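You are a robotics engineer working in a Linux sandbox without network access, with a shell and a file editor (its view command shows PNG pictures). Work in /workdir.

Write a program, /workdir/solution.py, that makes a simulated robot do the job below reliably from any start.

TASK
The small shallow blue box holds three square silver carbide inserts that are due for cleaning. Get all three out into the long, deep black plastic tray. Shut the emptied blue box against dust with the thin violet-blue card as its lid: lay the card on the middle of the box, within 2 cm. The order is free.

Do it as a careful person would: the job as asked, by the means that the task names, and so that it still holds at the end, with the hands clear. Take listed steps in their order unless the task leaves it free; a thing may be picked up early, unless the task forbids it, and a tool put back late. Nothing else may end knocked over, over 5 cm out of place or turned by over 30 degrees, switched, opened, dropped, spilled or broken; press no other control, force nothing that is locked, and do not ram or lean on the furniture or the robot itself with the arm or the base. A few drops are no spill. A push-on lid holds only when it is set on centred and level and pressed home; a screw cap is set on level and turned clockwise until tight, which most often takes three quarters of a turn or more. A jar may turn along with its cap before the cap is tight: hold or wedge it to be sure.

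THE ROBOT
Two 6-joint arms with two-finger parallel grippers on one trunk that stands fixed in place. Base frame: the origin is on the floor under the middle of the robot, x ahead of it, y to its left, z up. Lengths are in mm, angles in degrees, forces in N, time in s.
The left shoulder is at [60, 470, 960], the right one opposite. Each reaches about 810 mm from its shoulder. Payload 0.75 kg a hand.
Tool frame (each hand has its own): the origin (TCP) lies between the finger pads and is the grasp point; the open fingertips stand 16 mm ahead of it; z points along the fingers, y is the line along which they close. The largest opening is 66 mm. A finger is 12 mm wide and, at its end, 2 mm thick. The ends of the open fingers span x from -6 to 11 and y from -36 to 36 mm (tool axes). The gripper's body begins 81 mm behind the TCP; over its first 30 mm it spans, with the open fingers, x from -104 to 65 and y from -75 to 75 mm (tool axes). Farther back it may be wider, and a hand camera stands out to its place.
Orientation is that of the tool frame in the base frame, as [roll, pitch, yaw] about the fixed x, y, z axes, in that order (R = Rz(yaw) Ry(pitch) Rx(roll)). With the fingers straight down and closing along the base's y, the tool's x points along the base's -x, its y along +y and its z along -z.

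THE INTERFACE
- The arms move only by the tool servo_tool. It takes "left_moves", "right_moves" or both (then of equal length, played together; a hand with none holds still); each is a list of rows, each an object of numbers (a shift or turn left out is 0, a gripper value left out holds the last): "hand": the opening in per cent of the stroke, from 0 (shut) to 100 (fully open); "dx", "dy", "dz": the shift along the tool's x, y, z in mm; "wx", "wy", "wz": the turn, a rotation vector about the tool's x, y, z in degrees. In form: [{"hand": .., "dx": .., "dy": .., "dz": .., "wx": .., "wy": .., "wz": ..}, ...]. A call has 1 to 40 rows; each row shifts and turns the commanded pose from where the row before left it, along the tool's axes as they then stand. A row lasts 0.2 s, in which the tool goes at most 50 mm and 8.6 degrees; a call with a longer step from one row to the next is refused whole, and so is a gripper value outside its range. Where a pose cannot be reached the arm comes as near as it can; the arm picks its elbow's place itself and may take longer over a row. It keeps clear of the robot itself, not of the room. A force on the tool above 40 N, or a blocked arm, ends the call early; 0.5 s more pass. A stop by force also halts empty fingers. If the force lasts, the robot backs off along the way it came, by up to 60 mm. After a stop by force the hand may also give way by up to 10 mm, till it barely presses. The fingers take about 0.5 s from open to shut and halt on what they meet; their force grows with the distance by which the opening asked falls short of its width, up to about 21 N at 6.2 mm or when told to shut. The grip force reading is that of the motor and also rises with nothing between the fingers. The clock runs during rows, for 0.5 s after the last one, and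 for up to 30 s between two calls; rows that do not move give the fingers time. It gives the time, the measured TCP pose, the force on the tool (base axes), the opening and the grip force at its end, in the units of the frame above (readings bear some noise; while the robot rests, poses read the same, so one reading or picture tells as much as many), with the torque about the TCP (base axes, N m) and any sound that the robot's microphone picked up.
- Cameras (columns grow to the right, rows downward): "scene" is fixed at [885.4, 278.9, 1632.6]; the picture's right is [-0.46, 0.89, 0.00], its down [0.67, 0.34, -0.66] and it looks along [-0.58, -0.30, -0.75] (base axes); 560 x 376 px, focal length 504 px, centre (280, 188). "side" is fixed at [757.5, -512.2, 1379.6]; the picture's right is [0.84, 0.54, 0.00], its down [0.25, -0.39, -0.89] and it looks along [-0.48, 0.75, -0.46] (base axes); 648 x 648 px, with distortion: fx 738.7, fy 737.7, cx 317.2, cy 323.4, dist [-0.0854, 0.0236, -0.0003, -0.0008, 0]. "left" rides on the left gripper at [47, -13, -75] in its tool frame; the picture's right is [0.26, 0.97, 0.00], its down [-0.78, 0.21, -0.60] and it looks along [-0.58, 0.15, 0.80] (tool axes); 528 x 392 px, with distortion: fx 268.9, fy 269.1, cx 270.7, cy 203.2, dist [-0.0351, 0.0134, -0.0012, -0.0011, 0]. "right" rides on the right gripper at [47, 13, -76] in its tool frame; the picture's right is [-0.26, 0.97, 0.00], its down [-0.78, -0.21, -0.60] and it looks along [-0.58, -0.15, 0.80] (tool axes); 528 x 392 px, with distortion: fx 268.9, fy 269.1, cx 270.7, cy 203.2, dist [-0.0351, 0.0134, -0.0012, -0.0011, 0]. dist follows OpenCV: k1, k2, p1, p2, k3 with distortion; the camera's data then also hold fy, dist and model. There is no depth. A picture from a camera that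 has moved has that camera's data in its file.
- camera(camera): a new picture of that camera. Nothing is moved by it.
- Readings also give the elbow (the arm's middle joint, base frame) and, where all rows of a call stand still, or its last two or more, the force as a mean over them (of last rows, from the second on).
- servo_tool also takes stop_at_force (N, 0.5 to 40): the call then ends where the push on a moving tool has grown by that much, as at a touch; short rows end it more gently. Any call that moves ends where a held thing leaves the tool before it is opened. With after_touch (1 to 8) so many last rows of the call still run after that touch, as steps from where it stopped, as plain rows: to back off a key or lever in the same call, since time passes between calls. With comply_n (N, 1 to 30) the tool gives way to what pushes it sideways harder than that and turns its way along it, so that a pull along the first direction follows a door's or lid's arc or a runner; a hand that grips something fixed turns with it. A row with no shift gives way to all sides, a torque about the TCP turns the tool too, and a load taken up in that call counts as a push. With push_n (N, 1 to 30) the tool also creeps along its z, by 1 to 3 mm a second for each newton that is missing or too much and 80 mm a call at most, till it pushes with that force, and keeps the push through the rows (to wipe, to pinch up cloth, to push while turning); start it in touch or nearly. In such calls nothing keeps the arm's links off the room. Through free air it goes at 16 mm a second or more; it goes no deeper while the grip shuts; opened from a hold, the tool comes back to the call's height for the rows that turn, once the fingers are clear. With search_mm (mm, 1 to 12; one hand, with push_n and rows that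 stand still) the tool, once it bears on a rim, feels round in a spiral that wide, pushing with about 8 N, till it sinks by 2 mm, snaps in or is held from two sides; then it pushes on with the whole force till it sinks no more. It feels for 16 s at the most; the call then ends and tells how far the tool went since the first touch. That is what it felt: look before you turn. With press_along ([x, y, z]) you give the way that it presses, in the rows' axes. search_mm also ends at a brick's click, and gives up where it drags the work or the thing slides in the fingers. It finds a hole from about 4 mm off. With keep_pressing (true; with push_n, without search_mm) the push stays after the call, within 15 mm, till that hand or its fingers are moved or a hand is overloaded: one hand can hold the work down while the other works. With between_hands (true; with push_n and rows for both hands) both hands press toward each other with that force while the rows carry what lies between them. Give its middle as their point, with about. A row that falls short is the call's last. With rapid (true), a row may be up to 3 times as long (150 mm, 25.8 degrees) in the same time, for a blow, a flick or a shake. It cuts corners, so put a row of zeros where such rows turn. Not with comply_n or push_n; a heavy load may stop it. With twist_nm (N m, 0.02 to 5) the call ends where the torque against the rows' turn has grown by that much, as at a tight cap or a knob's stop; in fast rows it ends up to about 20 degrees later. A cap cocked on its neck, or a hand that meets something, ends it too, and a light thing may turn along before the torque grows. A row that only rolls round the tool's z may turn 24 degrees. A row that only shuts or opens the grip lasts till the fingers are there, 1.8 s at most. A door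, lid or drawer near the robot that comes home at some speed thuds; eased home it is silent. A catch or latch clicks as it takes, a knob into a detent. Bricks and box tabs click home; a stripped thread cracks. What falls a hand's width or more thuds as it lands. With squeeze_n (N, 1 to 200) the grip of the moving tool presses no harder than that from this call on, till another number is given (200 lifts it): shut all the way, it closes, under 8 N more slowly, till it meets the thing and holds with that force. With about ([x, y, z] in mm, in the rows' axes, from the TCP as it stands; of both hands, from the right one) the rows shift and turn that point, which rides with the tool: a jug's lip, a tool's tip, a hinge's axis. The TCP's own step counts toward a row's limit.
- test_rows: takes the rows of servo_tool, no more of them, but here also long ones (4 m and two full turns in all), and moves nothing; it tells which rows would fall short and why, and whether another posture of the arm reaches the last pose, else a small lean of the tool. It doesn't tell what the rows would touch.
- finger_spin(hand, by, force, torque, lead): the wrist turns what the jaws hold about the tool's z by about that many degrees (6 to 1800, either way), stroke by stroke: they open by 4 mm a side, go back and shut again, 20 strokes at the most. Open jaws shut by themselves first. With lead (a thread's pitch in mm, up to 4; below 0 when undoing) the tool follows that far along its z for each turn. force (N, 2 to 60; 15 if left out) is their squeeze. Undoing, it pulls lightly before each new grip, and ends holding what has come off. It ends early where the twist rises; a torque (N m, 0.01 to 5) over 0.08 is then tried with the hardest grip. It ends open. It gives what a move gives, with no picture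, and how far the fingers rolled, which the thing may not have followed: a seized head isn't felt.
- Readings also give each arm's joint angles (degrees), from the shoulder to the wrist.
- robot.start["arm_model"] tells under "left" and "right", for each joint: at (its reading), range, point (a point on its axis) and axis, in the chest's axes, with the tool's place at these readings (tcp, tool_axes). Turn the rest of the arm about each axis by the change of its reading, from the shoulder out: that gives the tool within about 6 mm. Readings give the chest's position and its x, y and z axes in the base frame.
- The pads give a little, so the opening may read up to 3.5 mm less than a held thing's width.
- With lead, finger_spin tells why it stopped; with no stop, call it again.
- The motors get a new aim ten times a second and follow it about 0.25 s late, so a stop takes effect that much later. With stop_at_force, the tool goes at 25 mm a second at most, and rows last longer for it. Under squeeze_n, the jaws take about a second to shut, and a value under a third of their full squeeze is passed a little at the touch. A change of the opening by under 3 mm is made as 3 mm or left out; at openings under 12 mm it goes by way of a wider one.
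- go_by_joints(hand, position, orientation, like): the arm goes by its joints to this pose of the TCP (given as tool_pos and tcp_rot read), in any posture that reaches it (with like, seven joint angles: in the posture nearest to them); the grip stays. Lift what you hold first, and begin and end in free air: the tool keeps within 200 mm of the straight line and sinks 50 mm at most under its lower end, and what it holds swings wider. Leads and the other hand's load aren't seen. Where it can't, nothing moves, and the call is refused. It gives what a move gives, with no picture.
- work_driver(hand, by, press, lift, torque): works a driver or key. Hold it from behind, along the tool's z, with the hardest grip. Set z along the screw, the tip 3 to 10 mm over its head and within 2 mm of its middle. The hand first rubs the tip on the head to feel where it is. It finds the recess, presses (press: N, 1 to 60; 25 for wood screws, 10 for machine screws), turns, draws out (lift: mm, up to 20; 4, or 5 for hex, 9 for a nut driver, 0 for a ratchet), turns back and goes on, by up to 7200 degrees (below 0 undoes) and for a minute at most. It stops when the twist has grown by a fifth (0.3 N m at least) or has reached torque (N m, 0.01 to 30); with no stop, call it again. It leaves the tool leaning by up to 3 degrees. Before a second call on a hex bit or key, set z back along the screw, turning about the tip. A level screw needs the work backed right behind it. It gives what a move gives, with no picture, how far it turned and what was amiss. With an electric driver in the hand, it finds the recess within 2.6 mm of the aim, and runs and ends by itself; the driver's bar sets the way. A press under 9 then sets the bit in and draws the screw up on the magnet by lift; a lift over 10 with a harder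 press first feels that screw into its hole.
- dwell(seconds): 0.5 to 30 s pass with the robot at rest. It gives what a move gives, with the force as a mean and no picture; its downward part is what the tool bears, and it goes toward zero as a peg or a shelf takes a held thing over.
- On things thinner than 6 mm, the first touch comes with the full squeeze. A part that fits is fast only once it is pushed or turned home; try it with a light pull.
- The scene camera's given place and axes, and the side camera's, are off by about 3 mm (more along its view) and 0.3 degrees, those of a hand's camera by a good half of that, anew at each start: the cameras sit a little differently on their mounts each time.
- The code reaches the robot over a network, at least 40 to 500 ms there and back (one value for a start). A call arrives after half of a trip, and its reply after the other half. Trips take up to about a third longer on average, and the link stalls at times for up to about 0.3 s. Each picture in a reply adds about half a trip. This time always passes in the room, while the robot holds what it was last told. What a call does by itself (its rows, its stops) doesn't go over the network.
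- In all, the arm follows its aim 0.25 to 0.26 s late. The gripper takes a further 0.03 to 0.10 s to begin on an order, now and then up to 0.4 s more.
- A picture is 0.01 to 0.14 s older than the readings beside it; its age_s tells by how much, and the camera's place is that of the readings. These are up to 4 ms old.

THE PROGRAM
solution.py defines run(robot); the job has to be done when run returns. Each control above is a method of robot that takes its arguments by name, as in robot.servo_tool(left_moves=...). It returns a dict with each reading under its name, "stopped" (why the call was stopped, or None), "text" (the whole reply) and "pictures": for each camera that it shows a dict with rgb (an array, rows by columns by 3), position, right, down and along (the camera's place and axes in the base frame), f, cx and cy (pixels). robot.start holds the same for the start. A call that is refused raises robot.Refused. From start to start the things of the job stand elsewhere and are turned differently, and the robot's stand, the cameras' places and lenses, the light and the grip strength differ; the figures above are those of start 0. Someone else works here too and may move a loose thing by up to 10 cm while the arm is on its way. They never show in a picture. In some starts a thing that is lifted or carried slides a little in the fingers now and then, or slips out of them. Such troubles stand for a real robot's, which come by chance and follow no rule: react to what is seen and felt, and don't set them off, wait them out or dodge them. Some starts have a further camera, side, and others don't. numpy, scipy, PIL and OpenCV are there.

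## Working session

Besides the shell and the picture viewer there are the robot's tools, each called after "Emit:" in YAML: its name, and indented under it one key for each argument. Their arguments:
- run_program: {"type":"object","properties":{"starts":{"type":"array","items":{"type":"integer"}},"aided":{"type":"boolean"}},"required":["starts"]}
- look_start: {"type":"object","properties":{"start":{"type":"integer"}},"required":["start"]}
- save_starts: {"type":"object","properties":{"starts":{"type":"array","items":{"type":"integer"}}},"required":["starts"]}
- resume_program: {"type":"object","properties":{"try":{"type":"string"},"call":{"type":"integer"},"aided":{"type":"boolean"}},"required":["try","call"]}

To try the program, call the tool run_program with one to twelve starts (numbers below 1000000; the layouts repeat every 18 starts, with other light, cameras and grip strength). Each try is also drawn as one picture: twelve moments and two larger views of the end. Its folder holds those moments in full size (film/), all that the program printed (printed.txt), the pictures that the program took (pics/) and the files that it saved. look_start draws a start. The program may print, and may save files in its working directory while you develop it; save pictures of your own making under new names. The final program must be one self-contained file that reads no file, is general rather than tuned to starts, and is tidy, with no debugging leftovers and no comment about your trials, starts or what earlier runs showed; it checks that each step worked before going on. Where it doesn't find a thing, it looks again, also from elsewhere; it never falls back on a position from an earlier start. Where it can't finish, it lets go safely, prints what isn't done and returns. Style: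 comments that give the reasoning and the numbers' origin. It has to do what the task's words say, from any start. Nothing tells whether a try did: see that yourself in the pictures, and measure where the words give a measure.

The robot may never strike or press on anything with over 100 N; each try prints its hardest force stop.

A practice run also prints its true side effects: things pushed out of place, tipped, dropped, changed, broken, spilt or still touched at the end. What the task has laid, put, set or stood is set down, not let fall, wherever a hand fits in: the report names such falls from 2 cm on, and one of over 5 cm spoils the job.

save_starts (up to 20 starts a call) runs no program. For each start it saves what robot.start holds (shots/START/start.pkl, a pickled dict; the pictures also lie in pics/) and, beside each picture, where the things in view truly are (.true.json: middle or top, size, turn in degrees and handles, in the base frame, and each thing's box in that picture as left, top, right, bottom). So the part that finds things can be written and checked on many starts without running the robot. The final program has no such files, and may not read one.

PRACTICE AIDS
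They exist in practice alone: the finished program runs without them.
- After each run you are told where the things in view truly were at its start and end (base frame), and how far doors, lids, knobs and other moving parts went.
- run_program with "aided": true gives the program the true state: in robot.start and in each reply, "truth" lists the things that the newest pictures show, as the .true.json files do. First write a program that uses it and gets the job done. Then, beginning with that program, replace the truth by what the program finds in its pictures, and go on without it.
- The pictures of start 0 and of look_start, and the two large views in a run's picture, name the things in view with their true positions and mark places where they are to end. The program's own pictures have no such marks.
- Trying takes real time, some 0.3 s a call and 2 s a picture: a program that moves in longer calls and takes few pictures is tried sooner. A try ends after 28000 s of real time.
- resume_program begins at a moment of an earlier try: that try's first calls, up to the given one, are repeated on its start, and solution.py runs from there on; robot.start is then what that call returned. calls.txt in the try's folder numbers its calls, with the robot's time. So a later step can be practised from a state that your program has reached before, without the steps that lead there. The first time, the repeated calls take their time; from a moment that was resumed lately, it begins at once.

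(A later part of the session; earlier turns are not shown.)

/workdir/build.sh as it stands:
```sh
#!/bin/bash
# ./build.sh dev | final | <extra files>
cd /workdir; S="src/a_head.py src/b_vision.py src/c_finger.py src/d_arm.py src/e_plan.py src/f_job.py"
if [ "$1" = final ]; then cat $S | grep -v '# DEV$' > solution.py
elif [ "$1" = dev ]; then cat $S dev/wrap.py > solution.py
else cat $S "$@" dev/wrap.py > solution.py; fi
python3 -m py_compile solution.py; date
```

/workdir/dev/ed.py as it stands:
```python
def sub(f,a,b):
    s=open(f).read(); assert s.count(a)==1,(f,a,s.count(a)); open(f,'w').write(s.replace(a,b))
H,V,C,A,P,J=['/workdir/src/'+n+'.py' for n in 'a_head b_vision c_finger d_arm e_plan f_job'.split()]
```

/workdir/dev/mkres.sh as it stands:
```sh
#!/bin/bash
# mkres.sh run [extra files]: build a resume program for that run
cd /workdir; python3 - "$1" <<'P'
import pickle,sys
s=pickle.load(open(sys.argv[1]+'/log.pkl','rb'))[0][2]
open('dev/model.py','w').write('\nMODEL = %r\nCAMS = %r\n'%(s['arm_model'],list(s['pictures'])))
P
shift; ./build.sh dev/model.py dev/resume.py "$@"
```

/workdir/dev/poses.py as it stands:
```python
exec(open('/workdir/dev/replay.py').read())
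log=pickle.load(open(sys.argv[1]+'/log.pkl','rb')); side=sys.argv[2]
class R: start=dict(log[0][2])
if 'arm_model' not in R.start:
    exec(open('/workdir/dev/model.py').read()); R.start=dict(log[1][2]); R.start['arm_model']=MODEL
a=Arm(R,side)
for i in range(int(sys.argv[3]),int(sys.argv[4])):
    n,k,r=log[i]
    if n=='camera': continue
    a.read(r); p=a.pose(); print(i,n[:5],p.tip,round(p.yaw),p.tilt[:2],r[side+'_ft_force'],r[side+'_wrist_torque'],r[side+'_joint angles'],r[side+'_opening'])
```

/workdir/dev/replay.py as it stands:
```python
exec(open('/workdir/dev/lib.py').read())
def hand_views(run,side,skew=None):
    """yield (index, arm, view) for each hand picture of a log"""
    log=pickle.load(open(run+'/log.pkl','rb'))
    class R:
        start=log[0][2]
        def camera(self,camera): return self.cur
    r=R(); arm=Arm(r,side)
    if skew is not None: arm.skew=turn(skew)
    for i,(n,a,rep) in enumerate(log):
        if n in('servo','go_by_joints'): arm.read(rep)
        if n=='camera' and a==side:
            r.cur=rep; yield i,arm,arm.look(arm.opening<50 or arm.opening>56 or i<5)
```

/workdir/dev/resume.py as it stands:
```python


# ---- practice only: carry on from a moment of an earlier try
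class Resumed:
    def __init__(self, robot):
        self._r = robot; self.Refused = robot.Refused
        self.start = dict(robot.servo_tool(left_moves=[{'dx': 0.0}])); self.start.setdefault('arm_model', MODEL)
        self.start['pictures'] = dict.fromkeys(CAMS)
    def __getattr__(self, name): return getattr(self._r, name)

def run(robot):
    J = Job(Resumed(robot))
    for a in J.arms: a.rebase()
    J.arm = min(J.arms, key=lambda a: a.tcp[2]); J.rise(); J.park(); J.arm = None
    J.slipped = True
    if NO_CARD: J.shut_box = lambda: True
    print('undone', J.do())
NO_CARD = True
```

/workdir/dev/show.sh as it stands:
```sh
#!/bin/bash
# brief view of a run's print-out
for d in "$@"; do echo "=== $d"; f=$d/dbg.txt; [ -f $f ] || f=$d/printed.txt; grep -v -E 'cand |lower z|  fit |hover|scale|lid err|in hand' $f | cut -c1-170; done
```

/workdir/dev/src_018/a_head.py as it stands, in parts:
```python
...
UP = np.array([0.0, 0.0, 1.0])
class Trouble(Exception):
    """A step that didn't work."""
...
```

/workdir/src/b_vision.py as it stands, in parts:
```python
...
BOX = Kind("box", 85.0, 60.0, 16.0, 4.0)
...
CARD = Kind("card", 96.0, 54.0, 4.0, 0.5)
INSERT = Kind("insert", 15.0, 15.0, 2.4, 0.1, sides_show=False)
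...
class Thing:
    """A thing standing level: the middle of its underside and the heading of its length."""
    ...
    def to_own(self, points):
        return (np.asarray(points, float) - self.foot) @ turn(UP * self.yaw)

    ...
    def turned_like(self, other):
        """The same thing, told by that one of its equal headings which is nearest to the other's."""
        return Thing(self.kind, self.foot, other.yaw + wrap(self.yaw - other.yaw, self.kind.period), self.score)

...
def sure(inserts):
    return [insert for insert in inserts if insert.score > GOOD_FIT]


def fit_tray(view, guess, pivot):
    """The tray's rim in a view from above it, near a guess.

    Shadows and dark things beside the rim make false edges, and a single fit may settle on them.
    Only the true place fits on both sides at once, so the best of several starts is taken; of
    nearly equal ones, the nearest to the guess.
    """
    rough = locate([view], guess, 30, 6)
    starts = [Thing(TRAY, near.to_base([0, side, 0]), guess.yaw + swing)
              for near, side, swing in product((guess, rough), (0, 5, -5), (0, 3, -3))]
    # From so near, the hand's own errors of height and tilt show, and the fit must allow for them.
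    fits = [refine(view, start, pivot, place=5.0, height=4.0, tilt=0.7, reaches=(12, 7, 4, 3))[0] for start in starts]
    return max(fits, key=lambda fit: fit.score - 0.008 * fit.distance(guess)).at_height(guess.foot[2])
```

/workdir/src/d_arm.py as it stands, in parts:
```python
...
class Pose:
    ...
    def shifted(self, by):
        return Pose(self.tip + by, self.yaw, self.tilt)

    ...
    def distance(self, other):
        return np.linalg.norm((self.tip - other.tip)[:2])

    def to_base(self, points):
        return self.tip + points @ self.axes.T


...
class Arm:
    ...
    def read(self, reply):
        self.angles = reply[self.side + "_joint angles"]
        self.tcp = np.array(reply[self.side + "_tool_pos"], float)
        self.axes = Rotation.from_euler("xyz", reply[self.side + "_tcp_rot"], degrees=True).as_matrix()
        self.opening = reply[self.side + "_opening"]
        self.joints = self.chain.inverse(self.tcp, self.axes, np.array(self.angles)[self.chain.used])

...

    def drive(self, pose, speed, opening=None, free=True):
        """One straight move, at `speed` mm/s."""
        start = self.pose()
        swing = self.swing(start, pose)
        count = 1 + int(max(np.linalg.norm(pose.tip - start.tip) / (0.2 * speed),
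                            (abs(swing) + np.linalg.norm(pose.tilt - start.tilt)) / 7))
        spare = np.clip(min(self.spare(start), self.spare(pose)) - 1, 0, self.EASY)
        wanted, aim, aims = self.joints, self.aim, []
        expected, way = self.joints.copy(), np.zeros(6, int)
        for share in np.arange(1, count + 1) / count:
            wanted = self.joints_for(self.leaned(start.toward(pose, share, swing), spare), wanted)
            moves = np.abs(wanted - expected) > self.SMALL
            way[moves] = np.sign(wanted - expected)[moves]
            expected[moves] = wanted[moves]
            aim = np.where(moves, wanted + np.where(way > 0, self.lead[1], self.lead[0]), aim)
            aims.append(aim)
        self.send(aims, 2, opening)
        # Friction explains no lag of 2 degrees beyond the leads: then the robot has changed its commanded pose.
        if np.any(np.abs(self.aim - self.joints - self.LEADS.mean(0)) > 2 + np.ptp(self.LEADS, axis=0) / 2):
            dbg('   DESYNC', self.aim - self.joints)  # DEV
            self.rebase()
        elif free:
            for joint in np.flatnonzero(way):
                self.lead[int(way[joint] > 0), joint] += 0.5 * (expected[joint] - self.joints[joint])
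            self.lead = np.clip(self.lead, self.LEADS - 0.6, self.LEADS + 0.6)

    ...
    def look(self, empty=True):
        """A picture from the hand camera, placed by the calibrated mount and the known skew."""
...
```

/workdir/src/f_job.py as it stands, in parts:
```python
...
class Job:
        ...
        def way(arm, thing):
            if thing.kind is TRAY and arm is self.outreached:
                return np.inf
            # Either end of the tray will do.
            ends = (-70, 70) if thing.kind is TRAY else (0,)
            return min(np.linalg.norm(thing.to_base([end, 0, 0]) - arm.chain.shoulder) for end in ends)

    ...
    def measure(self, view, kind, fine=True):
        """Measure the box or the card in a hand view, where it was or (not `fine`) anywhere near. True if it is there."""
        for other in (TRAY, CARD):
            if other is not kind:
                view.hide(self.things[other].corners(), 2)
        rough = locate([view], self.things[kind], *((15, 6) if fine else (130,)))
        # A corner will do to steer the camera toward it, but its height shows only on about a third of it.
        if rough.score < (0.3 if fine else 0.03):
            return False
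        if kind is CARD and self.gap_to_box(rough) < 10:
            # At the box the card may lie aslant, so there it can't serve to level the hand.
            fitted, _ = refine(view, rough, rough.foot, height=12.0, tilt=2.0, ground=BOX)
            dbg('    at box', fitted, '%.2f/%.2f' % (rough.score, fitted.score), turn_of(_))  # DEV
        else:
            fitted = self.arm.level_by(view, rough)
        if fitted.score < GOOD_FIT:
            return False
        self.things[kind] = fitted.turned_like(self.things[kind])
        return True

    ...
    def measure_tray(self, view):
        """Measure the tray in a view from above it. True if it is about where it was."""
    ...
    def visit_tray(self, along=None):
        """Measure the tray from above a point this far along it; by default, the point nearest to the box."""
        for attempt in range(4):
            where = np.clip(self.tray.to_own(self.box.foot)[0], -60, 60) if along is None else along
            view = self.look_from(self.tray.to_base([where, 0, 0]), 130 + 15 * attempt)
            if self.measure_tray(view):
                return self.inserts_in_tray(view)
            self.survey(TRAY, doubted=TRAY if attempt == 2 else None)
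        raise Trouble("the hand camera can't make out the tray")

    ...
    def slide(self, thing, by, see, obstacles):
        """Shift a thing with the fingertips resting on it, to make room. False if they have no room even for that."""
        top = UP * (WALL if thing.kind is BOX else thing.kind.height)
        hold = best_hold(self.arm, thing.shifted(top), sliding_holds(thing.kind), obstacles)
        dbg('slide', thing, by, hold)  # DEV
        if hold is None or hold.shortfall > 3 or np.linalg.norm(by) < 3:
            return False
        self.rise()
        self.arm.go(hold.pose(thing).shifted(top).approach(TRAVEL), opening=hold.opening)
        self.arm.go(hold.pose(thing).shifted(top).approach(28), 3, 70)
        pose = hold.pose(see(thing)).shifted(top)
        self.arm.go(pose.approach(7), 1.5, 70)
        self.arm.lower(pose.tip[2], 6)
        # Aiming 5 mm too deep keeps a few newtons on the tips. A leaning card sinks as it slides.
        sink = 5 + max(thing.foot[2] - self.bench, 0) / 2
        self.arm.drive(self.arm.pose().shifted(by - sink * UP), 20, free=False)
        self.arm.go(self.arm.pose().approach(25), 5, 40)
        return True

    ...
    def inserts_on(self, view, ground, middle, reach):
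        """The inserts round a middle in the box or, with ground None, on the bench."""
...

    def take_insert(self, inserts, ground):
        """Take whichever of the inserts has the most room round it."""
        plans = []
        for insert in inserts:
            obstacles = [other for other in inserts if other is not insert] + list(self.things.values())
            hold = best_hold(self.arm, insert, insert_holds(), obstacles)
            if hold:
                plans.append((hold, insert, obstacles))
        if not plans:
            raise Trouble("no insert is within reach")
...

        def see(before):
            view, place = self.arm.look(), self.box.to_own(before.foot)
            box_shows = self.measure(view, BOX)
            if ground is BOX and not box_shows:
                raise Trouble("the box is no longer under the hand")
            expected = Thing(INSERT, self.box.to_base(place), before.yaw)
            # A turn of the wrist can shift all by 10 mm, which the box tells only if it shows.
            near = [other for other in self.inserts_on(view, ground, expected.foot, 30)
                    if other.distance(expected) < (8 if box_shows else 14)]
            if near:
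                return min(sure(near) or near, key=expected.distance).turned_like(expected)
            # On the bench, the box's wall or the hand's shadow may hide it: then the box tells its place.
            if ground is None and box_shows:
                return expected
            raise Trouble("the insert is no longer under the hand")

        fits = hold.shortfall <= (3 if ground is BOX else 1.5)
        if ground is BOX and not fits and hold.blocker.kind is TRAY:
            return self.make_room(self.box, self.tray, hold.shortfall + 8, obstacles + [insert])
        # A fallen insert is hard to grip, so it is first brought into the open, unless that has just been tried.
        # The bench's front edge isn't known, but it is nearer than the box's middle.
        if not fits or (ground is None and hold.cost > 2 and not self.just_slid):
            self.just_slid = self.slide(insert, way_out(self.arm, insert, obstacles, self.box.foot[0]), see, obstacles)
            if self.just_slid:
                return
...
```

```bash
cd /workdir && sed -n '/\[59\] take/,/\[83\] Try/p' runs/023_start18/dbg.txt | grep -v scale | cut -c1-150;  python3 dev/poses.py runs/023_start18 left 60 83 | cut -c1-130; sed -n '/\[31\] slide/,/\[50\]/p' runs/023_start18/dbg.txt | grep -v scale | cut -c1-150|head -12
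```

```text
[59] take insert at (503.0, 74.8, 880.0), turned 40.8 hold(op 20 turn 270 lean 35 roll 0 shift [3. 0.] up 0 cost 5.4 short 0.0 None)
[63]     fit box at (440.2, 29.1, 876.0), turned -89.4 0.51/0.96 [ 0.2 -2.2 -0. ]
[63]       cand insert at (505.5, 73.6, 876.0), turned 40.0 14 -> [505.4  73.8 876. ] 41 0.97
[63]   hover 30 err [-3.1  1.8  1.6]
[66]     fit box at (440.2, 29.1, 875.9), turned -89.3 0.54/0.94 [ 0.2 -2.1 -0. ]
[66]       cand insert at (505.3, 73.9, 875.9), turned 40.0 14 -> [505.4  73.9 875.9] 42 0.94
[66]   hover 30 err [ 0.7  0.7 -0.5]
[69]     fit box at (437.4, 19.0, 867.6), turned -89.1 0.35/0.92 [ 0.1 -2.2 -0. ]
[69]       cand insert at (505.5, 73.0, 867.6), turned 40.0 15 -> [505.4  72.6 867.6] 41 0.93
[69]   hover 7 err [ 2.9 10.5  6.3]
[75]     fit box at (437.2, 18.3, 864.8), turned -89.3 0.31/0.96 [-0.  -2.2 -0. ]
[75]       cand insert at (507.7, 66.9, 864.8), turned 50.0 11 -> [509.   67.7 864.8] 43 0.67
[75]   hover 7 err [ 3.7 -2.   9.6]
[81]     fit box at (436.6, 16.2, 863.0), turned -89.2 0.34/0.93 [-0.1 -2.2  0. ]
[81]       cand insert at (507.0, 66.3, 863.0), turned 50.0 11 -> [508.3  67.8 863. ] 43 0.67
[81]   hover 7 err [ 3.6  0.4 11.7]
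[82]       lower z-floor 18.6 [507.2  59.2] lag 1.99 1.99
[83]     fit box at (436.2, 14.9, 861.9), turned -89.2 0.35/0.93 [-0.2 -2.2  0. ]
[83]       cand insert at (506.6, 66.6, 861.9), turned 50.0 11 -> [508.1  67.7 861.9] 44 0.69
[83]   down: off [  1.4  -3.9 -19.7] tilt [-1.  -0.8  0. ]
[83] Trying again: the fingers came down beside the insert
60 servo [465.9 115.8 972.7] -49 [-26.5 -21.1] [14.7, -12.7, 1.0] [0.23, 0.2, -0.12] [38.2, 14.2, 0.0, 92.5, 11.3, 40.7, 162.8] 66
61 servo [493.5  83.8 909.6] -48 [-26.2 -20.7] [-8.2, 7.1, 1.5] [-0.12, -0.08, 0.03] [39.1, 26.0, 0.0, 86.7, 12.2, 35.2, 162.7] 21
62 servo [494.7  83.8 910.2] -49 [-26.5 -20.6] [-4.6, 2.9, 3.2] [0.24, 0.26, -0.07] [38.9, 26.0, 0.0, 86.6, 12.7, 35.1, 162.1] 21.
64 servo [497.5  83.9 906.2] -48 [-26.  -20.9] [-14.0, 12.3, 0.0] [-0.03, 0.04, -0.01] [38.9, 26.7, 0.0, 86.1, 11.7, 34.9, 163.2] 
65 servo [498.3  82.7 908. ] -48 [-26.1 -21.1] [-13.2, 12.3, -0.5] [-0.25, -0.22, 0.05] [39.0, 26.7, 0.0, 85.8, 11.6, 35.0, 163.4]
67 servo [506.3  71.6 882.8] -47 [-26.2 -20.7] [-12.8, 11.1, 1.0] [0.3, 0.22, -0.12] [39.3, 31.2, 0.0, 83.4, 12.5, 33.2, 163.3] 21
68 servo [506.9  72.2 883.4] -47 [-25.8 -21. ] [-2.4, 2.2, -6.8] [-0.23, -0.2, 0.08] [39.4, 31.1, 0.0, 83.2, 11.4, 33.4, 164.2] 21
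70 servo [506.6  60.7 884.4] -47 [-26.4 -21.7] [-11.5, 12.3, 3.9] [0.12, 0.16, -0.04] [40.5, 32.0, 0.0, 81.9, 10.3, 32.8, 166.1] 2
71 servo [507.5  59.2 884.3] -48 [-26.6 -22.1] [-2.5, 3.8, 8.5] [0.13, -0.07, -0.03] [40.6, 32.2, 0.0, 81.9, 10.4, 32.2, 165.6] 21
72 servo [507.6  58.7 884.1] -48 [-27. -22.] [5.9, -3.4, 13.2] [0.32, 0.02, -0.06] [40.5, 32.2, 0.0, 82.0, 11.2, 31.9, 165.0] 21.4
73 servo [507.6  58.9 884. ] -48 [-26.8 -22.2] [6.5, -4.3, 11.3] [-0.16, -0.47, 0.02] [40.6, 32.1, 0.0, 82.0, 10.5, 31.8, 165.4] 2
74 servo [507.7  58.9 883.9] -48 [-26.8 -22.4] [12.4, -8.8, 14.3] [0.26, -0.05, -0.11] [40.6, 32.1, 0.0, 82.2, 10.5, 31.6, 165.3] 
76 servo [507.3  58.9 884. ] -48 [-26.8 -22.2] [6.2, -4.5, 16.3] [0.3, -0.18, -0.1] [40.6, 32.1, 0.0, 82.2, 10.5, 31.7, 165.3] 21.
77 servo [507.3  59.  883.9] -48 [-26.8 -22.3] [8.2, -5.9, 16.0] [-0.09, -0.63, -0.01] [40.6, 32.1, 0.0, 82.2, 10.5, 31.6, 165.3] 
78 servo [507.1  58.9 884. ] -48 [-26.9 -22.1] [2.4, 0.1, 16.7] [-0.14, -0.77, 0.03] [40.5, 32.1, 0.0, 82.2, 10.9, 31.7, 165.1] 21
79 servo [507.  59. 884.] -48 [-26.9 -22.2] [9.4, -4.9, 17.5] [-0.06, -0.59, -0.06] [40.5, 32.0, 0.0, 82.2, 10.9, 31.7, 165.1] 21.
80 servo [506.9  59.2 884.1] -48 [-26.9 -22.2] [6.9, -3.0, 17.1] [-0.02, -0.61, -0.01] [40.5, 32.0, 0.0, 82.2, 10.9, 31.7, 165.1] 
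82 servo [506.7  59.2 884.1] -48 [-26.8 -22.1] [-3.0, 5.2, 17.3] [-0.27, -0.74, 0.01] [40.6, 32.0, 0.0, 82.2, 10.8, 31.9, 165.2] 2
[31] slide insert at (509.1, 67.7, 879.1), turned 41.6 [-28.  32.   0.] hold(op 0 turn 135 lean -25 roll 0 shift [-3.6  0. ] up 0 cost 2.8 short 0.0 N
[34]       cand insert at (509.1, 69.2, 879.1), turned 40.0 15 -> [509.1  69.2 879.1] 40 0.0
[37]       lower z-floor 0.6 [512.4  67.3] lag 0.75 0.44
[38]       lower z-floor 0.6 [512.6  67.2] lag 0.63 0.53
[39]       lower z-floor 0.5 [512.8  67.1] lag 0.82 0.42
[40]       lower z-floor 0.5 [512.9  67.1] lag 1.01 0.65
[45]     fit box at (440.2, 33.6, 879.6), turned -89.9 0.92/1.00 [ 0.2 -2.1 -0. ]
[47]     tray tray at (579.0, 36.5, 879.6), turned -92.9 0.93 wrong 0.05
[47]       cand insert at (597.0, 105.5, 883.6), turned 70.0 54 -> [597.  105.  883.6] 77 1.0
[47]       cand insert at (585.0, 90.5, 883.6), turned 0.0 52 -> [585.1  90.2 883.6] -3 0.95
[47]     in tray [insert at (597.0, 105.0, 883.6), turned 77.2, insert at (585.1, 90.2, 883.6), turned -2.7] 2
[49]     tray tray at (580.3, 36.1, 879.6), turned -92.7 0.80 wrong 0.04
```

```bash
cd /workdir && python3 - <<'E'
exec(open('dev/ed.py').read())
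s=open(J).read()
a=s.index("        def see(before):"); b=s.index("        fits = hold.shortfall")
s=s[:a]+'''        see = self.see_in_box if ground is BOX else self.see_on_bench
'''+s[b:]
s=s.replace('''    def take_insert(self, inserts, ground):
''','''    def see_in_box(self, insert):
        """An insert measured anew from close by. A turn of the wrist can shift all by 10 mm: the box tells how."""
        view, place = self.arm.look(), self.box.to_own(insert.foot)
        if not self.measure(view, BOX):
            raise Trouble("the box is no longer under the hand")
        expected = Thing(INSERT, self.box.to_base(place), insert.yaw)
        found = same_insert(self.inserts_on(view, BOX, expected.foot, 30), expected, 8)
        if not found:
            raise Trouble("the insert is no longer under the hand")
        return found

    def see_on_bench(self, insert):
        """The same on the bench, where a wall or the hand's shadow may hide it; the pinch then tells if it is there."""
        return same_insert(self.inserts_on(self.arm.look(), None, insert.foot, 30), insert, 14) or insert

    def take_insert(self, inserts, ground):
''')
open(J,'w').write(s)
sub(V,'''def fit_tray(view''','''def same_insert(found, expected, within):
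    """Of the inserts found, the one that is this near to an expected one; None if there is none."""
    near = [insert for insert in found if insert.distance(expected) < within]
    return min(sure(near) or near, key=expected.distance).turned_like(expected) if near else None


def fit_tray(view''')
sub(J,'''        # Aiming 5 mm too deep keeps a few newtons on the tips. A leaning card sinks as it slides.
        sink = 5 + max(thing.foot[2] - self.bench, 0) / 2
        self.arm.drive(self.arm.pose().shifted(by - sink * UP), 20, free=False)
''','''        # A leaning card sinks as it slides. Aiming 5 mm too deep keeps a few newtons on the tips.
        sink = max(thing.foot[2] - self.bench, 0) / 2 * (thing.kind is CARD)
        self.arm.drive(self.arm.pose().shifted(by - sink * UP), 20, press=5.0)
''')
sub(A,'''    def drive(self, pose, speed, opening=None, free=True):
        """One straight move, at `speed` mm/s."""
        start = self.pose()
''','''    def drive(self, pose, speed, opening=None, press=0.0):
        """One straight move at `speed` mm/s; to press on something, it is aimed that much lower all the way."""
        start, pose = self.pose().shifted(-press * UP), pose.shifted(-press * UP)
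''')
sub(A,"        elif free:","        elif not press:")
sub(J,'''        if rough.score < (0.3 if fine else 0.03):''','''        if rough.score < (0.25 if fine else 0.03):''')
sub(J,"but its height shows only on about a third of it.","but it takes a quarter of it to tell its height.")
sub(J,'''                self.measure_tray(view)
                self.measure(view, BOX)
''','''                self.measure_tray(view)
                self.measure(view, BOX)
''')
E
cat dev/inject.py | head -30 >/dev/null; dev/mkres.sh runs/018_start18
```

```text
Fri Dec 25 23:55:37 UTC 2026
```

Emit:
resume_program:
  try: "018_start18"
  call: 275

```text
start 18: the program ran to its end; ended at 523 s after 102 calls; force stops 0; side effects: none; picture: runs/024_start18/film.png
truly, at the start (base frame, mm): carbide insert middle [440.0, 6.0, 885.0], turned -90.0 degrees; green wet grinder trough middle [560.0, 30.0, 914.0], turned 0.0 degrees; carbide insert middle [445.0, 45.0, 885.0], turned -90.0 degrees; carbide insert middle [440.0, 30.0, 885.0], turned -90.0 degrees; diamond hone card middle [528.0, 228.0, 882.0], turned -90.0 degrees; insert tray middle [440.0, 30.0, 888.0], turned -90.0 degrees; beech blank middle [474.0, -230.0, 900.0], turned -85.0 degrees; wax tin lid middle [604.0, -250.0, 916.0], turned -90.0 degrees; wax tin middle [604.0, -250.0, 899.0], turned -90.0 degrees
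truly, at the end (base frame, mm): carbide insert middle [595.0, 98.0, 885.0], turned 79.0 degrees; green wet grinder trough middle [574.0, 28.0, 914.0], turned -3.0 degrees; carbide insert middle [595.0, 68.0, 885.0], turned -81.0 degrees; carbide insert middle [583.0, 84.0, 885.0], turned -93.0 degrees; diamond hone card middle [528.0, 228.0, 882.0], turned -90.0 degrees; insert tray middle [439.0, 26.0, 888.0], turned -90.0 degrees; beech blank middle [474.0, -230.0, 900.0], turned -85.0 degrees; wax tin lid middle [604.0, -250.0, 916.0], turned -90.0 degrees
[102] undone []
```

```bash
cd /workdir && ./build.sh dev
```

```text
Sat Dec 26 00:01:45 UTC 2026
```

Emit:
run_program:
  starts: [22,23,26,29,34,35]

```text
start 22: the program ran to its end; ended at 221 s after 147 calls; force stops 0; side effects: none; picture: runs/025_start22/film.png
truly, at the start (base frame, mm): carbide insert middle [340.0, 6.0, 885.0], turned -90.0 degrees; green wet grinder trough middle [451.0, 133.0, 914.0], turned 177.0 degrees; carbide insert middle [345.0, 45.0, 885.0], turned -90.0 degrees; carbide insert middle [340.0, 30.0, 885.0], turned -90.0 degrees; diamond hone card middle [316.0, 207.0, 882.0], turned -90.0 degrees; insert tray middle [340.0, 30.0, 888.0], turned -90.0 degrees; beech blank middle [374.0, -230.0, 900.0], turned -85.0 degrees; wooden mallet middle [494.0, -410.0, 910.0], turned 2.0 degrees; wax tin lid middle [504.0, -250.0, 916.0], turned -90.0 degrees; wax tin middle [504.0, -250.0, 899.0], turned -90.0 degrees; polishing block middle [584.0, 140.0, 896.0], turned -5.0 degrees; worn carbide insert middle [579.0, 470.0, 954.0], turned -108.0 degrees
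truly, at the end (base frame, mm): carbide insert middle [447.0, 94.0, 885.0], turned -93.0 degrees; green wet grinder trough middle [450.0, 133.0, 914.0], turned 177.0 degrees; carbide insert middle [476.0, 128.0, 885.0], turned -4.0 degrees; carbide insert middle [442.0, 59.0, 885.0], turned -93.0 degrees; diamond hone card middle [327.0, 36.0, 898.0], turned -89.0 degrees; insert tray middle [326.0, 29.0, 888.0], turned -90.0 degrees; beech blank middle [374.0, -230.0, 900.0], turned -85.0 degrees; wax tin lid middle [504.0, -250.0, 916.0], turned -90.0 degrees; wax tin middle [504.0, -250.0, 899.0], turned -90.0 degrees; wooden mallet middle [494.0, -410.0, 910.0], turned 2.0 degrees; helical cutterhead middle [579.0, 480.0, 923.0], turned -90.0 degrees; cutterhead cradle middle [579.0, 470.0, 903.0], turned -90.0 degrees
[92] Trying again: a move didn't finish: stopped in row 4 (left hand): the held thing left the tool; the commanded 
[139] Trying again: a move didn't finish: stopped in row 8 (left hand): the held thing left the tool; the commanded 
[147] The inserts lie in the tray and the card lies on the box.

start 23: the program ran to its end; ended at 521 s after 356 calls; force stops 0; side effects: insert tray was pushed out of place; picture: runs/025_start23/film.png
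truly, at the start (base frame, mm): carbide insert middle [440.0, 6.0, 885.0], turned -90.0 degrees; green wet grinder trough middle [562.0, 111.0, 914.0], turned -176.0 degrees; carbide insert middle [445.0, 45.0, 885.0], turned -90.0 degrees; carbide insert middle [440.0, 30.0, 885.0], turned -90.0 degrees; diamond hone card middle [457.0, 178.0, 882.0], turned -90.0 degrees; insert tray middle [440.0, 30.0, 888.0], turned -90.0 degrees; beech blank middle [474.0, -230.0, 900.0], turned -85.0 degrees; wax tin lid middle [604.0, -250.0, 916.0], turned -90.0 degrees; wax tin middle [604.0, -250.0, 899.0], turned -90.0 degrees; polishing block middle [684.0, 140.0, 896.0], turned -5.0 degrees
truly, at the end (base frame, mm): carbide insert middle [480.0, -29.0, 885.0], turned 77.0 degrees; green wet grinder trough middle [562.0, 109.0, 914.0], turned -173.0 degrees; carbide insert middle [560.0, 189.0, 885.0], turned -174.0 degrees; carbide insert middle [563.0, 155.0, 885.0], turned -172.0 degrees; diamond hone card middle [457.0, 178.0, 882.0], turned -90.0 degrees; insert tray middle [494.0, -54.0, 888.0], turned -88.0 degrees; beech blank middle [474.0, -230.0, 900.0], turned -85.0 degrees; wax tin lid middle [604.0, -250.0, 916.0], turned -90.0 degrees; wax tin middle [604.0, -250.0, 899.0], turned -90.0 degrees
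[27] Trying again: a move didn't finish: stopped in row 4 (left hand): the held thing left the tool; the commanded 
[55] Trying again: the insert isn't in the fingers
[79] Trying again: the insert isn't in the fingers
[101] Trying again: the insert isn't in the fingers
[128] Trying again: a move didn't finish: stopped in row 6 (left hand): the held thing left the tool; the commanded 
[262] Trying again: the insert is no longer under the hand
[272] Trying again: the insert is no longer under the hand
[284] Trying again: the insert is no longer under the hand
[294] Trying again: the insert is no longer under the hand
[304] Trying again: the insert is no longer under the hand
[314] Trying again: the insert is no longer under the hand
[324] Trying again: the insert is no longer under the hand
[334] Trying again: the insert is no longer under the hand
[344] Trying again: the insert is no longer under the hand
[354] Trying again: the insert is no longer under the hand
[356] Not done: only 2 of the 3 inserts were seen in the tray
[356] Not done: the box isn't seen to be shut with the card

start 26: the program ran to its end; ended at 243 s after 160 calls; force stops 0; side effects: none; picture: runs/025_start26/film.png
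truly, at the start (base frame, mm): carbide insert middle [340.0, -44.0, 885.0], turned -90.0 degrees; green wet grinder trough middle [448.0, -39.0, 914.0], turned -177.0 degrees; carbide insert middle [345.0, -5.0, 885.0], turned -90.0 degrees; carbide insert middle [340.0, -20.0, 885.0], turned -90.0 degrees; diamond hone card middle [328.0, 175.0, 882.0], turned -90.0 degrees; insert tray middle [340.0, -20.0, 888.0], turned -90.0 degrees; beech blank middle [374.0, -280.0, 900.0], turned -85.0 degrees; wax tin lid middle [504.0, -300.0, 916.0], turned -90.0 degrees; wax tin middle [504.0, -300.0, 899.0], turned -90.0 degrees; polishing block middle [584.0, 90.0, 896.0], turned -5.0 degrees; sanding block middle [584.0, -200.0, 895.0], turned -5.0 degrees; walnut panel middle [609.0, -40.0, 889.0], turned -90.0 degrees
truly, at the end (base frame, mm): carbide insert middle [476.0, -45.0, 885.0], turned 90.0 degrees; green wet grinder trough middle [465.0, 21.0, 914.0], turned -177.0 degrees; carbide insert middle [469.0, 52.0, 885.0], turned -87.0 degrees; carbide insert middle [460.0, 78.0, 885.0], turned -87.0 degrees; diamond hone card middle [337.0, -21.0, 898.0], turned -91.0 degrees; insert tray middle [338.0, -19.0, 888.0], turned -90.0 degrees; beech blank middle [374.0, -280.0, 900.0], turned -85.0 degrees; wax tin lid middle [504.0, -300.0, 916.0], turned -90.0 degrees; wax tin middle [504.0, -300.0, 899.0], turned -90.0 degrees; wooden mallet middle [494.0, -460.0, 910.0], turned 2.0 degrees; helical cutterhead middle [579.0, 430.0, 923.0], turned -90.0 degrees; cutterhead cradle middle [579.0, 420.0, 903.0], turned -90.0 degrees; beeswax puck middle [614.0, -320.0, 891.0], turned -90.0 degrees; sanding block middle [584.0, -200.0, 895.0], turned -5.0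 degrees
[160] The inserts lie in the tray and the card lies on the box.

start 29: the program ran to its end; ended at 273 s after 171 calls; force stops 0; side effects: none; picture: runs/025_start29/film.png
truly, at the start (base frame, mm): carbide insert middle [390.0, -44.0, 885.0], turned -90.0 degrees; green wet grinder trough middle [510.0, -20.0, 914.0], turned 0.0 degrees; carbide insert middle [395.0, -5.0, 885.0], turned -90.0 degrees; carbide insert middle [390.0, -20.0, 885.0], turned -90.0 degrees; diamond hone card middle [355.0, 151.0, 882.0], turned -90.0 degrees; insert tray middle [390.0, -20.0, 888.0], turned -90.0 degrees; beech blank middle [424.0, -280.0, 900.0], turned -85.0 degrees; wax tin lid middle [554.0, -300.0, 916.0], turned -90.0 degrees; polishing block middle [634.0, 90.0, 896.0], turned -5.0 degrees; wax tin middle [554.0, -300.0, 899.0], turned -90.0 degrees; worn carbide insert middle [629.0, 420.0, 954.0], turned -108.0 degrees; sanding block middle [634.0, -200.0, 895.0], turned -5.0 degrees
truly, at the end (base frame, mm): carbide insert middle [516.0, -100.0, 885.0], turned -91.0 degrees; green wet grinder trough middle [506.0, -20.0, 914.0], turned 0.0 degrees; carbide insert middle [505.0, 52.0, 885.0], turned -115.0 degrees; carbide insert middle [514.0, -40.0, 885.0], turned -93.0 degrees; diamond hone card middle [384.0, -22.0, 898.0], turned -90.0 degrees; insert tray middle [385.0, -21.0, 888.0], turned -90.0 degrees; beech blank middle [424.0, -280.0, 900.0], turned -85.0 degrees; wax tin lid middle [554.0, -300.0, 916.0], turned -90.0 degrees; wax tin middle [554.0, -300.0, 899.0], turned -90.0 degrees; worn carbide insert middle [629.0, 420.0, 954.0], turned -108.0 degrees; helical cutterhead middle [629.0,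 430.0, 923.0], turned -90.0 degrees; wooden mallet middle [544.0, -460.0, 910.0], turned 2.0 degrees
[109] Trying again: a move didn't finish: stopped in row 6 (right hand): the held thing left the tool; the commanded
[171] The inserts lie in the tray and the card lies on the box.

start 34: the program ran to its end; ended at 350 s after 195 calls; force stops 0; side effects: none; picture: runs/025_start34/film.png
truly, at the start (base frame, mm): carbide insert middle [440.0, -44.0, 885.0], turned -90.0 degrees; green wet grinder trough middle [560.0, -20.0, 914.0], turned 0.0 degrees; carbide insert middle [445.0, -5.0, 885.0], turned -90.0 degrees; carbide insert middle [440.0, -20.0, 885.0], turned -90.0 degrees; diamond hone card middle [553.0, 179.0, 882.0], turned -90.0 degrees; insert tray middle [440.0, -20.0, 888.0], turned -90.0 degrees; beech blank middle [474.0, -280.0, 900.0], turned -85.0 degrees; wax tin lid middle [604.0, -300.0, 916.0], turned -90.0 degrees; polishing block middle [684.0, 90.0, 896.0], turned -5.0 degrees
truly, at the end (base frame, mm): green wet grinder trough middle [559.0, -19.0, 914.0], turned 0.0 degrees; diamond hone card middle [438.0, -27.0, 898.0], turned -90.0 degrees; insert tray middle [438.0, -23.0, 888.0], turned -90.0 degrees; beech blank middle [474.0, -280.0, 900.0], turned -85.0 degrees; wax tin lid middle [604.0, -300.0, 916.0], turned -90.0 degrees; wax tin middle [604.0, -300.0, 899.0], turned -90.0 degrees
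[27] Trying again: a move didn't finish: stopped in row 9 (right hand): the held thing left the tool; the commanded
[56] Trying again: a move didn't finish: stopped in row 6 (right hand): the held thing left the tool; the commanded
[195] The inserts lie in the tray and the card lies on the box.

start 35: the program ran to its end; ended at 310 s after 205 calls; force stops 0; side effects: none; picture: runs/025_start35/film.png
truly, at the start (base frame, mm): carbide insert middle [390.0, -44.0, 885.0], turned -90.0 degrees; green wet grinder trough middle [490.0, -13.0, 914.0], turned -178.0 degrees; carbide insert middle [395.0, -5.0, 885.0], turned -90.0 degrees; carbide insert middle [390.0, -20.0, 885.0], turned -90.0 degrees; diamond hone card middle [515.0, 198.0, 882.0], turned -90.0 degrees; insert tray middle [390.0, -20.0, 888.0], turned -90.0 degrees; beech blank middle [424.0, -280.0, 900.0], turned -85.0 degrees; wax tin lid middle [554.0, -300.0, 916.0], turned -90.0 degrees; wax tin middle [554.0, -300.0, 899.0], turned -90.0 degrees; polishing block middle [634.0, 90.0, 896.0], turned -5.0 degrees; sanding block middle [634.0, -200.0, 895.0], turned -5.0 degrees
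truly, at the end (base frame, mm): carbide insert middle [497.0, -83.0, 885.0], turned -91.0 degrees; green wet grinder trough middle [487.0, -13.0, 914.0], turned -179.0 degrees; carbide insert middle [496.0, -49.0, 885.0], turned -89.0 degrees; carbide insert middle [499.0, -24.0, 885.0], turned -89.0 degrees; diamond hone card middle [362.0, -25.0, 898.0], turned -89.0 degrees; insert tray middle [363.0, -23.0, 888.0], turned -90.0 degrees; beech blank middle [424.0, -280.0, 900.0], turned -85.0 degrees; wax tin lid middle [554.0, -300.0, 916.0], turned -90.0 degrees; wax tin middle [554.0, -300.0, 899.0], turned -90.0 degrees; worn carbide insert middle [629.0, 420.0, 954.0], turned -108.0 degrees; insert screw middle [629.0, 420.0, 951.0], turned -90.0 degrees; helical cutterhead middle [629.0, 430.0, 923.0], turned -90.0 degrees; wooden mallet middle [544.0, -460.0, 910.0], turned 2.0 degrees
[205] The inserts lie in the tray and the card lies on the box.
```

```bash
cd /workdir && dev/show.sh runs/025_start23 | grep -v -E 'tray tray|in tray' | uniq | cut -c1-190 | head -70
```

```text
=== runs/025_start23
[4] survey tray at (561.6, 111.6, 880.0), turned -84.5 0.87
[4] survey box at (440.0, 34.0, 880.0), turned -91.5 0.65
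[4] survey card at (457.2, 181.8, 880.0), turned -88.5 0.83
[11] take insert at (438.4, 30.0, 884.5), turned 89.2 hold(op 23 turn 180 lean 15 roll 0 shift [2.1 0. ] up 0 cost 0.7 short 0.0 None)
[23]   down: off [-0.1 -0.4 -1. ] tilt [0.2 0.1 0. ]
[24]   grip 14.0
[26]    STOPPED 26 stopped in row 4 (left hand): the held thing left the tool; the commanded pose is now the measured one
[27] Trying again: a move didn't finish: stopped in row 4 (left hand): the held thing left the tool; the commanded pose is now the measured one
[35] take insert at (445.7, 44.2, 884.7), turned -0.5 hold(op 20 turn 270 lean 15 roll 0 shift [2.1 0. ] up 0 cost 1.6 short 0.0 None)
[53]   down: off [-0.4  1.  -1. ] tilt [0.1 0.4 0. ]
[55]   grip 2.2
[55] Trying again: the insert isn't in the fingers
[64] take insert at (446.3, 43.2, 884.7), turned -2.0 hold(op 23 turn 270 lean 15 roll 0 shift [2.1 0. ] up 0 cost 0.7 short 0.0 None)
[77]   down: off [-0.3  1.1 -0.9] tilt [0.3 0.4 0. ]
[79]   grip 2.2
[79] Trying again: the insert isn't in the fingers
[88] take insert at (449.6, 42.5, 885.0), turned -2.9 hold(op 23 turn 270 lean 15 roll 0 shift [2.1 0. ] up 0 cost 0.7 short 0.0 None)
[99]   down: off [-1.2  0.6 -1. ] tilt [0.1 0.3 0. ]
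[101]   grip 2.2
[101] Trying again: the insert isn't in the fingers
[110] take insert at (448.3, -3.1, 885.0), turned -2.7 hold(op 23 turn 270 lean 25 roll 0 shift [3.6 0. ] up 0 cost 1.9 short 0.0 None)
[123]   down: off [ 0.9 -0.2 -1.2] tilt [-0.2 -0.1  0. ]
[125]   grip 14.0
[127]    STOPPED 127 stopped in row 6 (left hand): the held thing left the tool; the commanded pose is now the measured one
[128] Trying again: a move didn't finish: stopped in row 6 (left hand): the held thing left the tool; the commanded pose is now the measured one
[136] take insert at (445.0, 13.7, 884.6), turned 79.9 hold(op 23 turn 180 lean 20 roll 0 shift [2.9 0. ] up 0 cost 1.7 short 0.0 None)
[149]   down: off [ 0.3 -0.  -1. ] tilt [-0.2  0.1  0. ]
[151]   grip 14.3
[153] drop hold(op 22 turn 0 lean 15 roll 7 shift [-40.  -8.] up 0 cost 2.2 short 0.0 None) [567.  152.3 883.4]
[169] take insert at (463.6, 38.7, 884.6), turned 1.2 hold(op 20 turn 180 lean -20 roll 0 shift [-2.9  0. ] up 0 cost 5.6 short 1.5 box)
[186]   down: off [ 1.6  0.1 -1.1] tilt [0.9 0.4 0. ]
[188]   grip 14.0
[190] drop hold(op 22 turn 180 lean -10 roll -7 shift [75.  8.] up 0 cost 3.3 short 0.0 None) [563.2 187.1 883.3]
[209] slide insert at (433.1, 51.4, 885.0), turned 75.2 [ 16. -20.   0.] hold(op 0 turn 90 lean -10 roll 0 shift [-5.  -3.6] up 0 cost 2.4 short 0.0 None)
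[225] slide insert at (449.9, 29.5, 884.8), turned 75.9 [ 16. -16.   0.] hold(op 0 turn 90 lean -15 roll 0 shift [-5.7  0. ] up 0 cost 3.8 short 0.6 box)
[241] slide insert at (466.1, 12.2, 885.5), turned 76.0 [ 12. -44.   0.] hold(op 0 turn 90 lean -25 roll 0 shift [-7.2  0. ] up 0 cost 3.7 short 0.0 None)
[259] slide insert at (481.1, -29.0, 883.1), turned 76.5 [ 16. -24.   0.] hold(op 0 turn 225 lean 30 roll 0 shift [7.9 0. ] up 0 cost 4.7 short 0.7 box)
[262] Trying again: the insert is no longer under the hand
[269] slide insert at (481.2, -28.2, 883.2), turned 76.3 [ 16. -20.   0.] hold(op 0 turn 225 lean 30 roll 0 shift [7.9 0. ] up 0 cost 4.7 short 0.7 box)
[272] Trying again: the insert is no longer under the hand
[279] slide insert at (481.7, -27.7, 883.2), turned 76.2 [ 16. -20.   0.] hold(op 0 turn 225 lean 30 roll 0 shift [7.9 0. ] up 0 cost 4.7 short 0.7 box)
[281]    DESYNC [-0.   0.3 -2.4  0.3  0.7  0.1]
[284] Trying again: the insert is no longer under the hand
[291] slide insert at (481.7, -27.6, 883.1), turned 76.2 [ 16. -24.   0.] hold(op 0 turn 225 lean 30 roll 0 shift [7.9 0. ] up 0 cost 4.7 short 0.8 box)
[294] Trying again: the insert is no longer under the hand
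[301] slide insert at (481.8, -27.9, 883.6), turned 76.2 [ 16. -20.   0.] hold(op 0 turn 225 lean 30 roll 0 shift [7.9 0. ] up 0 cost 4.7 short 0.7 box)
[304] Trying again: the insert is no longer under the hand
[311] slide insert at (481.8, -27.5, 883.6), turned 76.2 [ 16. -24.   0.] hold(op 0 turn 225 lean 30 roll 0 shift [7.9 0. ] up 0 cost 4.7 short 0.7 box)
[314] Trying again: the insert is no longer under the hand
[321] slide insert at (481.9, -27.6, 883.5), turned 76.3 [ 16. -20.   0.] hold(op 0 turn 225 lean 30 roll 0 shift [7.9 0. ] up 0 cost 4.7 short 0.8 box)
[324] Trying again: the insert is no longer under the hand
[331] slide insert at (481.9, -27.7, 883.3), turned 76.1 [ 16. -24.   0.] hold(op 0 turn 225 lean 30 roll 0 shift [7.9 0. ] up 0 cost 4.7 short 0.7 box)
[334] Trying again: the insert is no longer under the hand
[341] slide insert at (481.9, -27.6, 883.5), turned 76.3 [ 16. -20.   0.] hold(op 0 turn 225 lean 30 roll 0 shift [7.9 0. ] up 0 cost 4.7 short 0.8 box)
[344] Trying again: the insert is no longer under the hand
[351] slide insert at (481.8, -27.5, 883.0), turned 76.3 [ 16. -24.   0.] hold(op 0 turn 225 lean 30 roll 0 shift [7.9 0. ] up 0 cost 4.6 short 0.7 box)
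[354] Trying again: the insert is no longer under the hand
[356] Not done: only 2 of the 3 inserts were seen in the tray
[356] Not done: the box isn't seen to be shut with the card
```

```bash
cd /workdir && dev/show.sh runs/025_start22 runs/025_start29 runs/025_start34 | grep -v -E 'tray tray|in tray|survey|down:|route|box below|card plan|at box' | uniq | cut -c1-150 | head -70
```

```text
=== runs/025_start22
[10] take insert at (341.9, 13.6, 874.2), turned -2.1 hold(op 23 turn 270 lean 5 roll 0 shift [0.7 0. ] up 0 cost 0.1 short 0.0 None)
[23]   grip 14.1
[25] drop hold(op 22 turn 0 lean 5 roll 0 shift [40.  0.] up 0 cost 0.9 short 0.0 None) [454.9  94.2 872.7]
[42] take insert at (343.3, 35.8, 881.4), turned 88.0 hold(op 23 turn 180 lean 10 roll 0 shift [1.4 0. ] up 0 cost 0.3 short 0.0 None)
[54]   grip 14.1
[56] drop hold(op 22 turn 0 lean 10 roll 0 shift [75.  0.] up 0 cost 0.8 short 0.0 None) [449.2  66.1 877.9]
[73] take insert at (347.1, 50.5, 881.0), turned -1.8 hold(op 23 turn 180 lean 0 roll 0 shift [0. 0.] up 0 cost 0.9 short 0.0 None)
[85]   grip 14.1
[87] drop hold(op 22 turn 0 lean 0 roll 0 shift [5. 0.] up 0 cost 1.4 short 0.0 None) [456.7 128.6 876.6]
[91]    STOPPED 91 stopped in row 4 (left hand): the held thing left the tool; the commanded pose is now the measured one
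[92] Trying again: a move didn't finish: stopped in row 4 (left hand): the held thing left the tool; the commanded pose is now the measured one
[107] slide box at (342.0, 33.6, 877.4), turned -91.6 [-12.4   0.    0. ] hold(op 0 turn 0 lean 0 roll 0 shift [0. 0.] up 0 cost 0.0 short 0.0 None)
[121] take card at (320.9, 212.7, 877.8), turned -92.3 hold(op 64 turn 0 lean 5 roll 0 shift [0.5 0. ] up 0 cost 0.2 short 0.0 None)
[133]   STALL 58.5
[135]   grip 53.6
[138]    STOPPED 138 stopped in row 8 (left hand): the held thing left the tool; the commanded pose is now the measured one
[139] Trying again: a move didn't finish: stopped in row 8 (left hand): the held thing left the tool; the commanded pose is now the measured one
[146] lid card at (333.6, 39.2, 897.3), turned -90.9 box at (332.0, 33.7, 876.8), turned -91.4 -0.01
[147] The inserts lie in the tray and the card lies on the box.
=== runs/025_start29
[11] take insert at (392.0, -42.3, 883.6), turned -2.0 hold(op 23 turn 270 lean -5 roll 0 shift [-0.7  0. ] up 0 cost 1.9 short 0.0 None)
[25]   grip 14.2
[27] drop hold(op 22 turn 0 lean -10 roll 7 shift [75. -8.] up 0 cost 1.7 short 0.0 None) [516.  -94.2 880.9]
[47] take insert at (387.3, -14.4, 883.5), turned -1.8 hold(op 23 turn 270 lean -10 roll 0 shift [0.6 0. ] up 0 cost 2.6 short 0.0 None)
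[61]   grip 14.0
[63] drop hold(op 22 turn 0 lean -20 roll 7 shift [25. -3.] up 0 cost 3.0 short 0.0 None) [516.8 -41.6 882.2]
[81] take insert at (391.6, 0.6, 883.9), turned -1.8 hold(op 23 turn 180 lean -20 roll 0 shift [-2.9  0. ] up 0 cost 2.2 short 0.0 None)
[100]   grip 14.0
[102] drop hold(op 22 turn 0 lean -25 roll 7 shift [-15.  -3.] up 0 cost 4.8 short 0.0 tray) [513.7  -3.2 881.4]
[106]     relocated tray at (503.0, -21.6, 878.0), turned -89.3 0.8
[108]    STOPPED 108 stopped in row 6 (right hand): the held thing left the tool; the commanded pose is now the measured one
[109] Trying again: a move didn't finish: stopped in row 6 (right hand): the held thing left the tool; the commanded pose is now the measured one
[135] take card at (357.0, 151.8, 878.5), turned -90.3 hold(op 64 turn 0 lean 15 roll 0 shift [1.5 0. ] up 0 cost 0.8 short 0.0 None)
[148]   grip 53.6
[170] lid card at (384.6, -19.7, 898.4), turned -91.8 box at (385.6, -22.8, 879.6), turned -92.9 0.0
[171] The inserts lie in the tray and the card lies on the box.
=== runs/025_start34
[10] take insert at (438.3, -44.0, 882.1), turned -2.5 hold(op 23 turn 270 lean -10 roll 0 shift [-1.4  0. ] up 0 cost 2.4 short 0.0 None)
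[23]   grip 14.2
[25] drop hold(op 22 turn 0 lean -15 roll 14 shift [ 70.  -16.2] up 0 cost 4.5 short 0.0 None) [572.7 -91.2 885.2]
[26]    STOPPED 26 stopped in row 9 (right hand): the held thing left the tool; the commanded pose is now the measured one
[27] Trying again: a move didn't finish: stopped in row 9 (right hand): the held thing left the tool; the commanded pose is now the measured one
[36] take insert at (438.6, -19.0, 882.2), turned -2.8 hold(op 23 turn 270 lean -15 roll 0 shift [-0.1  0. ] up 0 cost 3.6 short 0.3 insert)
[54]   grip 14.2
[55]    STOPPED 55 stopped in row 6 (right hand): the held thing left the tool; the commanded pose is now the measured one
[56] Trying again: a move didn't finish: stopped in row 6 (right hand): the held thing left the tool; the commanded pose is now the measured one
[66] take insert at (443.5, -31.4, 882.1), turned 84.7 hold(op 23 turn 90 lean -20 roll 0 shift [-2.9  0. ] up 0 cost 2.2 short 0.0 None)
[81]   grip 14.2
[83] drop hold(op 22 turn 0 lean -15 roll 14 shift [ 70.  -16.2] up 0 cost 5.1 short 0.0 None) [574.6 -91.9 882.4]
[101] take insert at (437.0, -6.1, 882.4), turned -2.9 hold(op 23 turn 270 lean -20 roll 0 shift [-2.9  0. ] up 0 cost 3.0 short 0.0 None)
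[116]   grip 14.2
[118] drop hold(op 22 turn 0 lean -25 roll 14 shift [ 20.  -11.2] up 0 cost 12.2 short 2.6 tray) [571.7 -39.5 883.5]
[150] take card at (552.9, 174.3, 880.2), turned -95.9 hold(op 64 turn 0 lean 25 roll 0 shift [2.5 0. ] up 0 cost 2.2 short 0.0 None)
[168]   grip 53.6
[194] lid card at (437.9, -26.4, 896.4), turned -92.2 box at (437.3, -22.9, 883.3), turned -92.7 -0.0
[195] The inserts lie in the tray and the card lies on the box.
```

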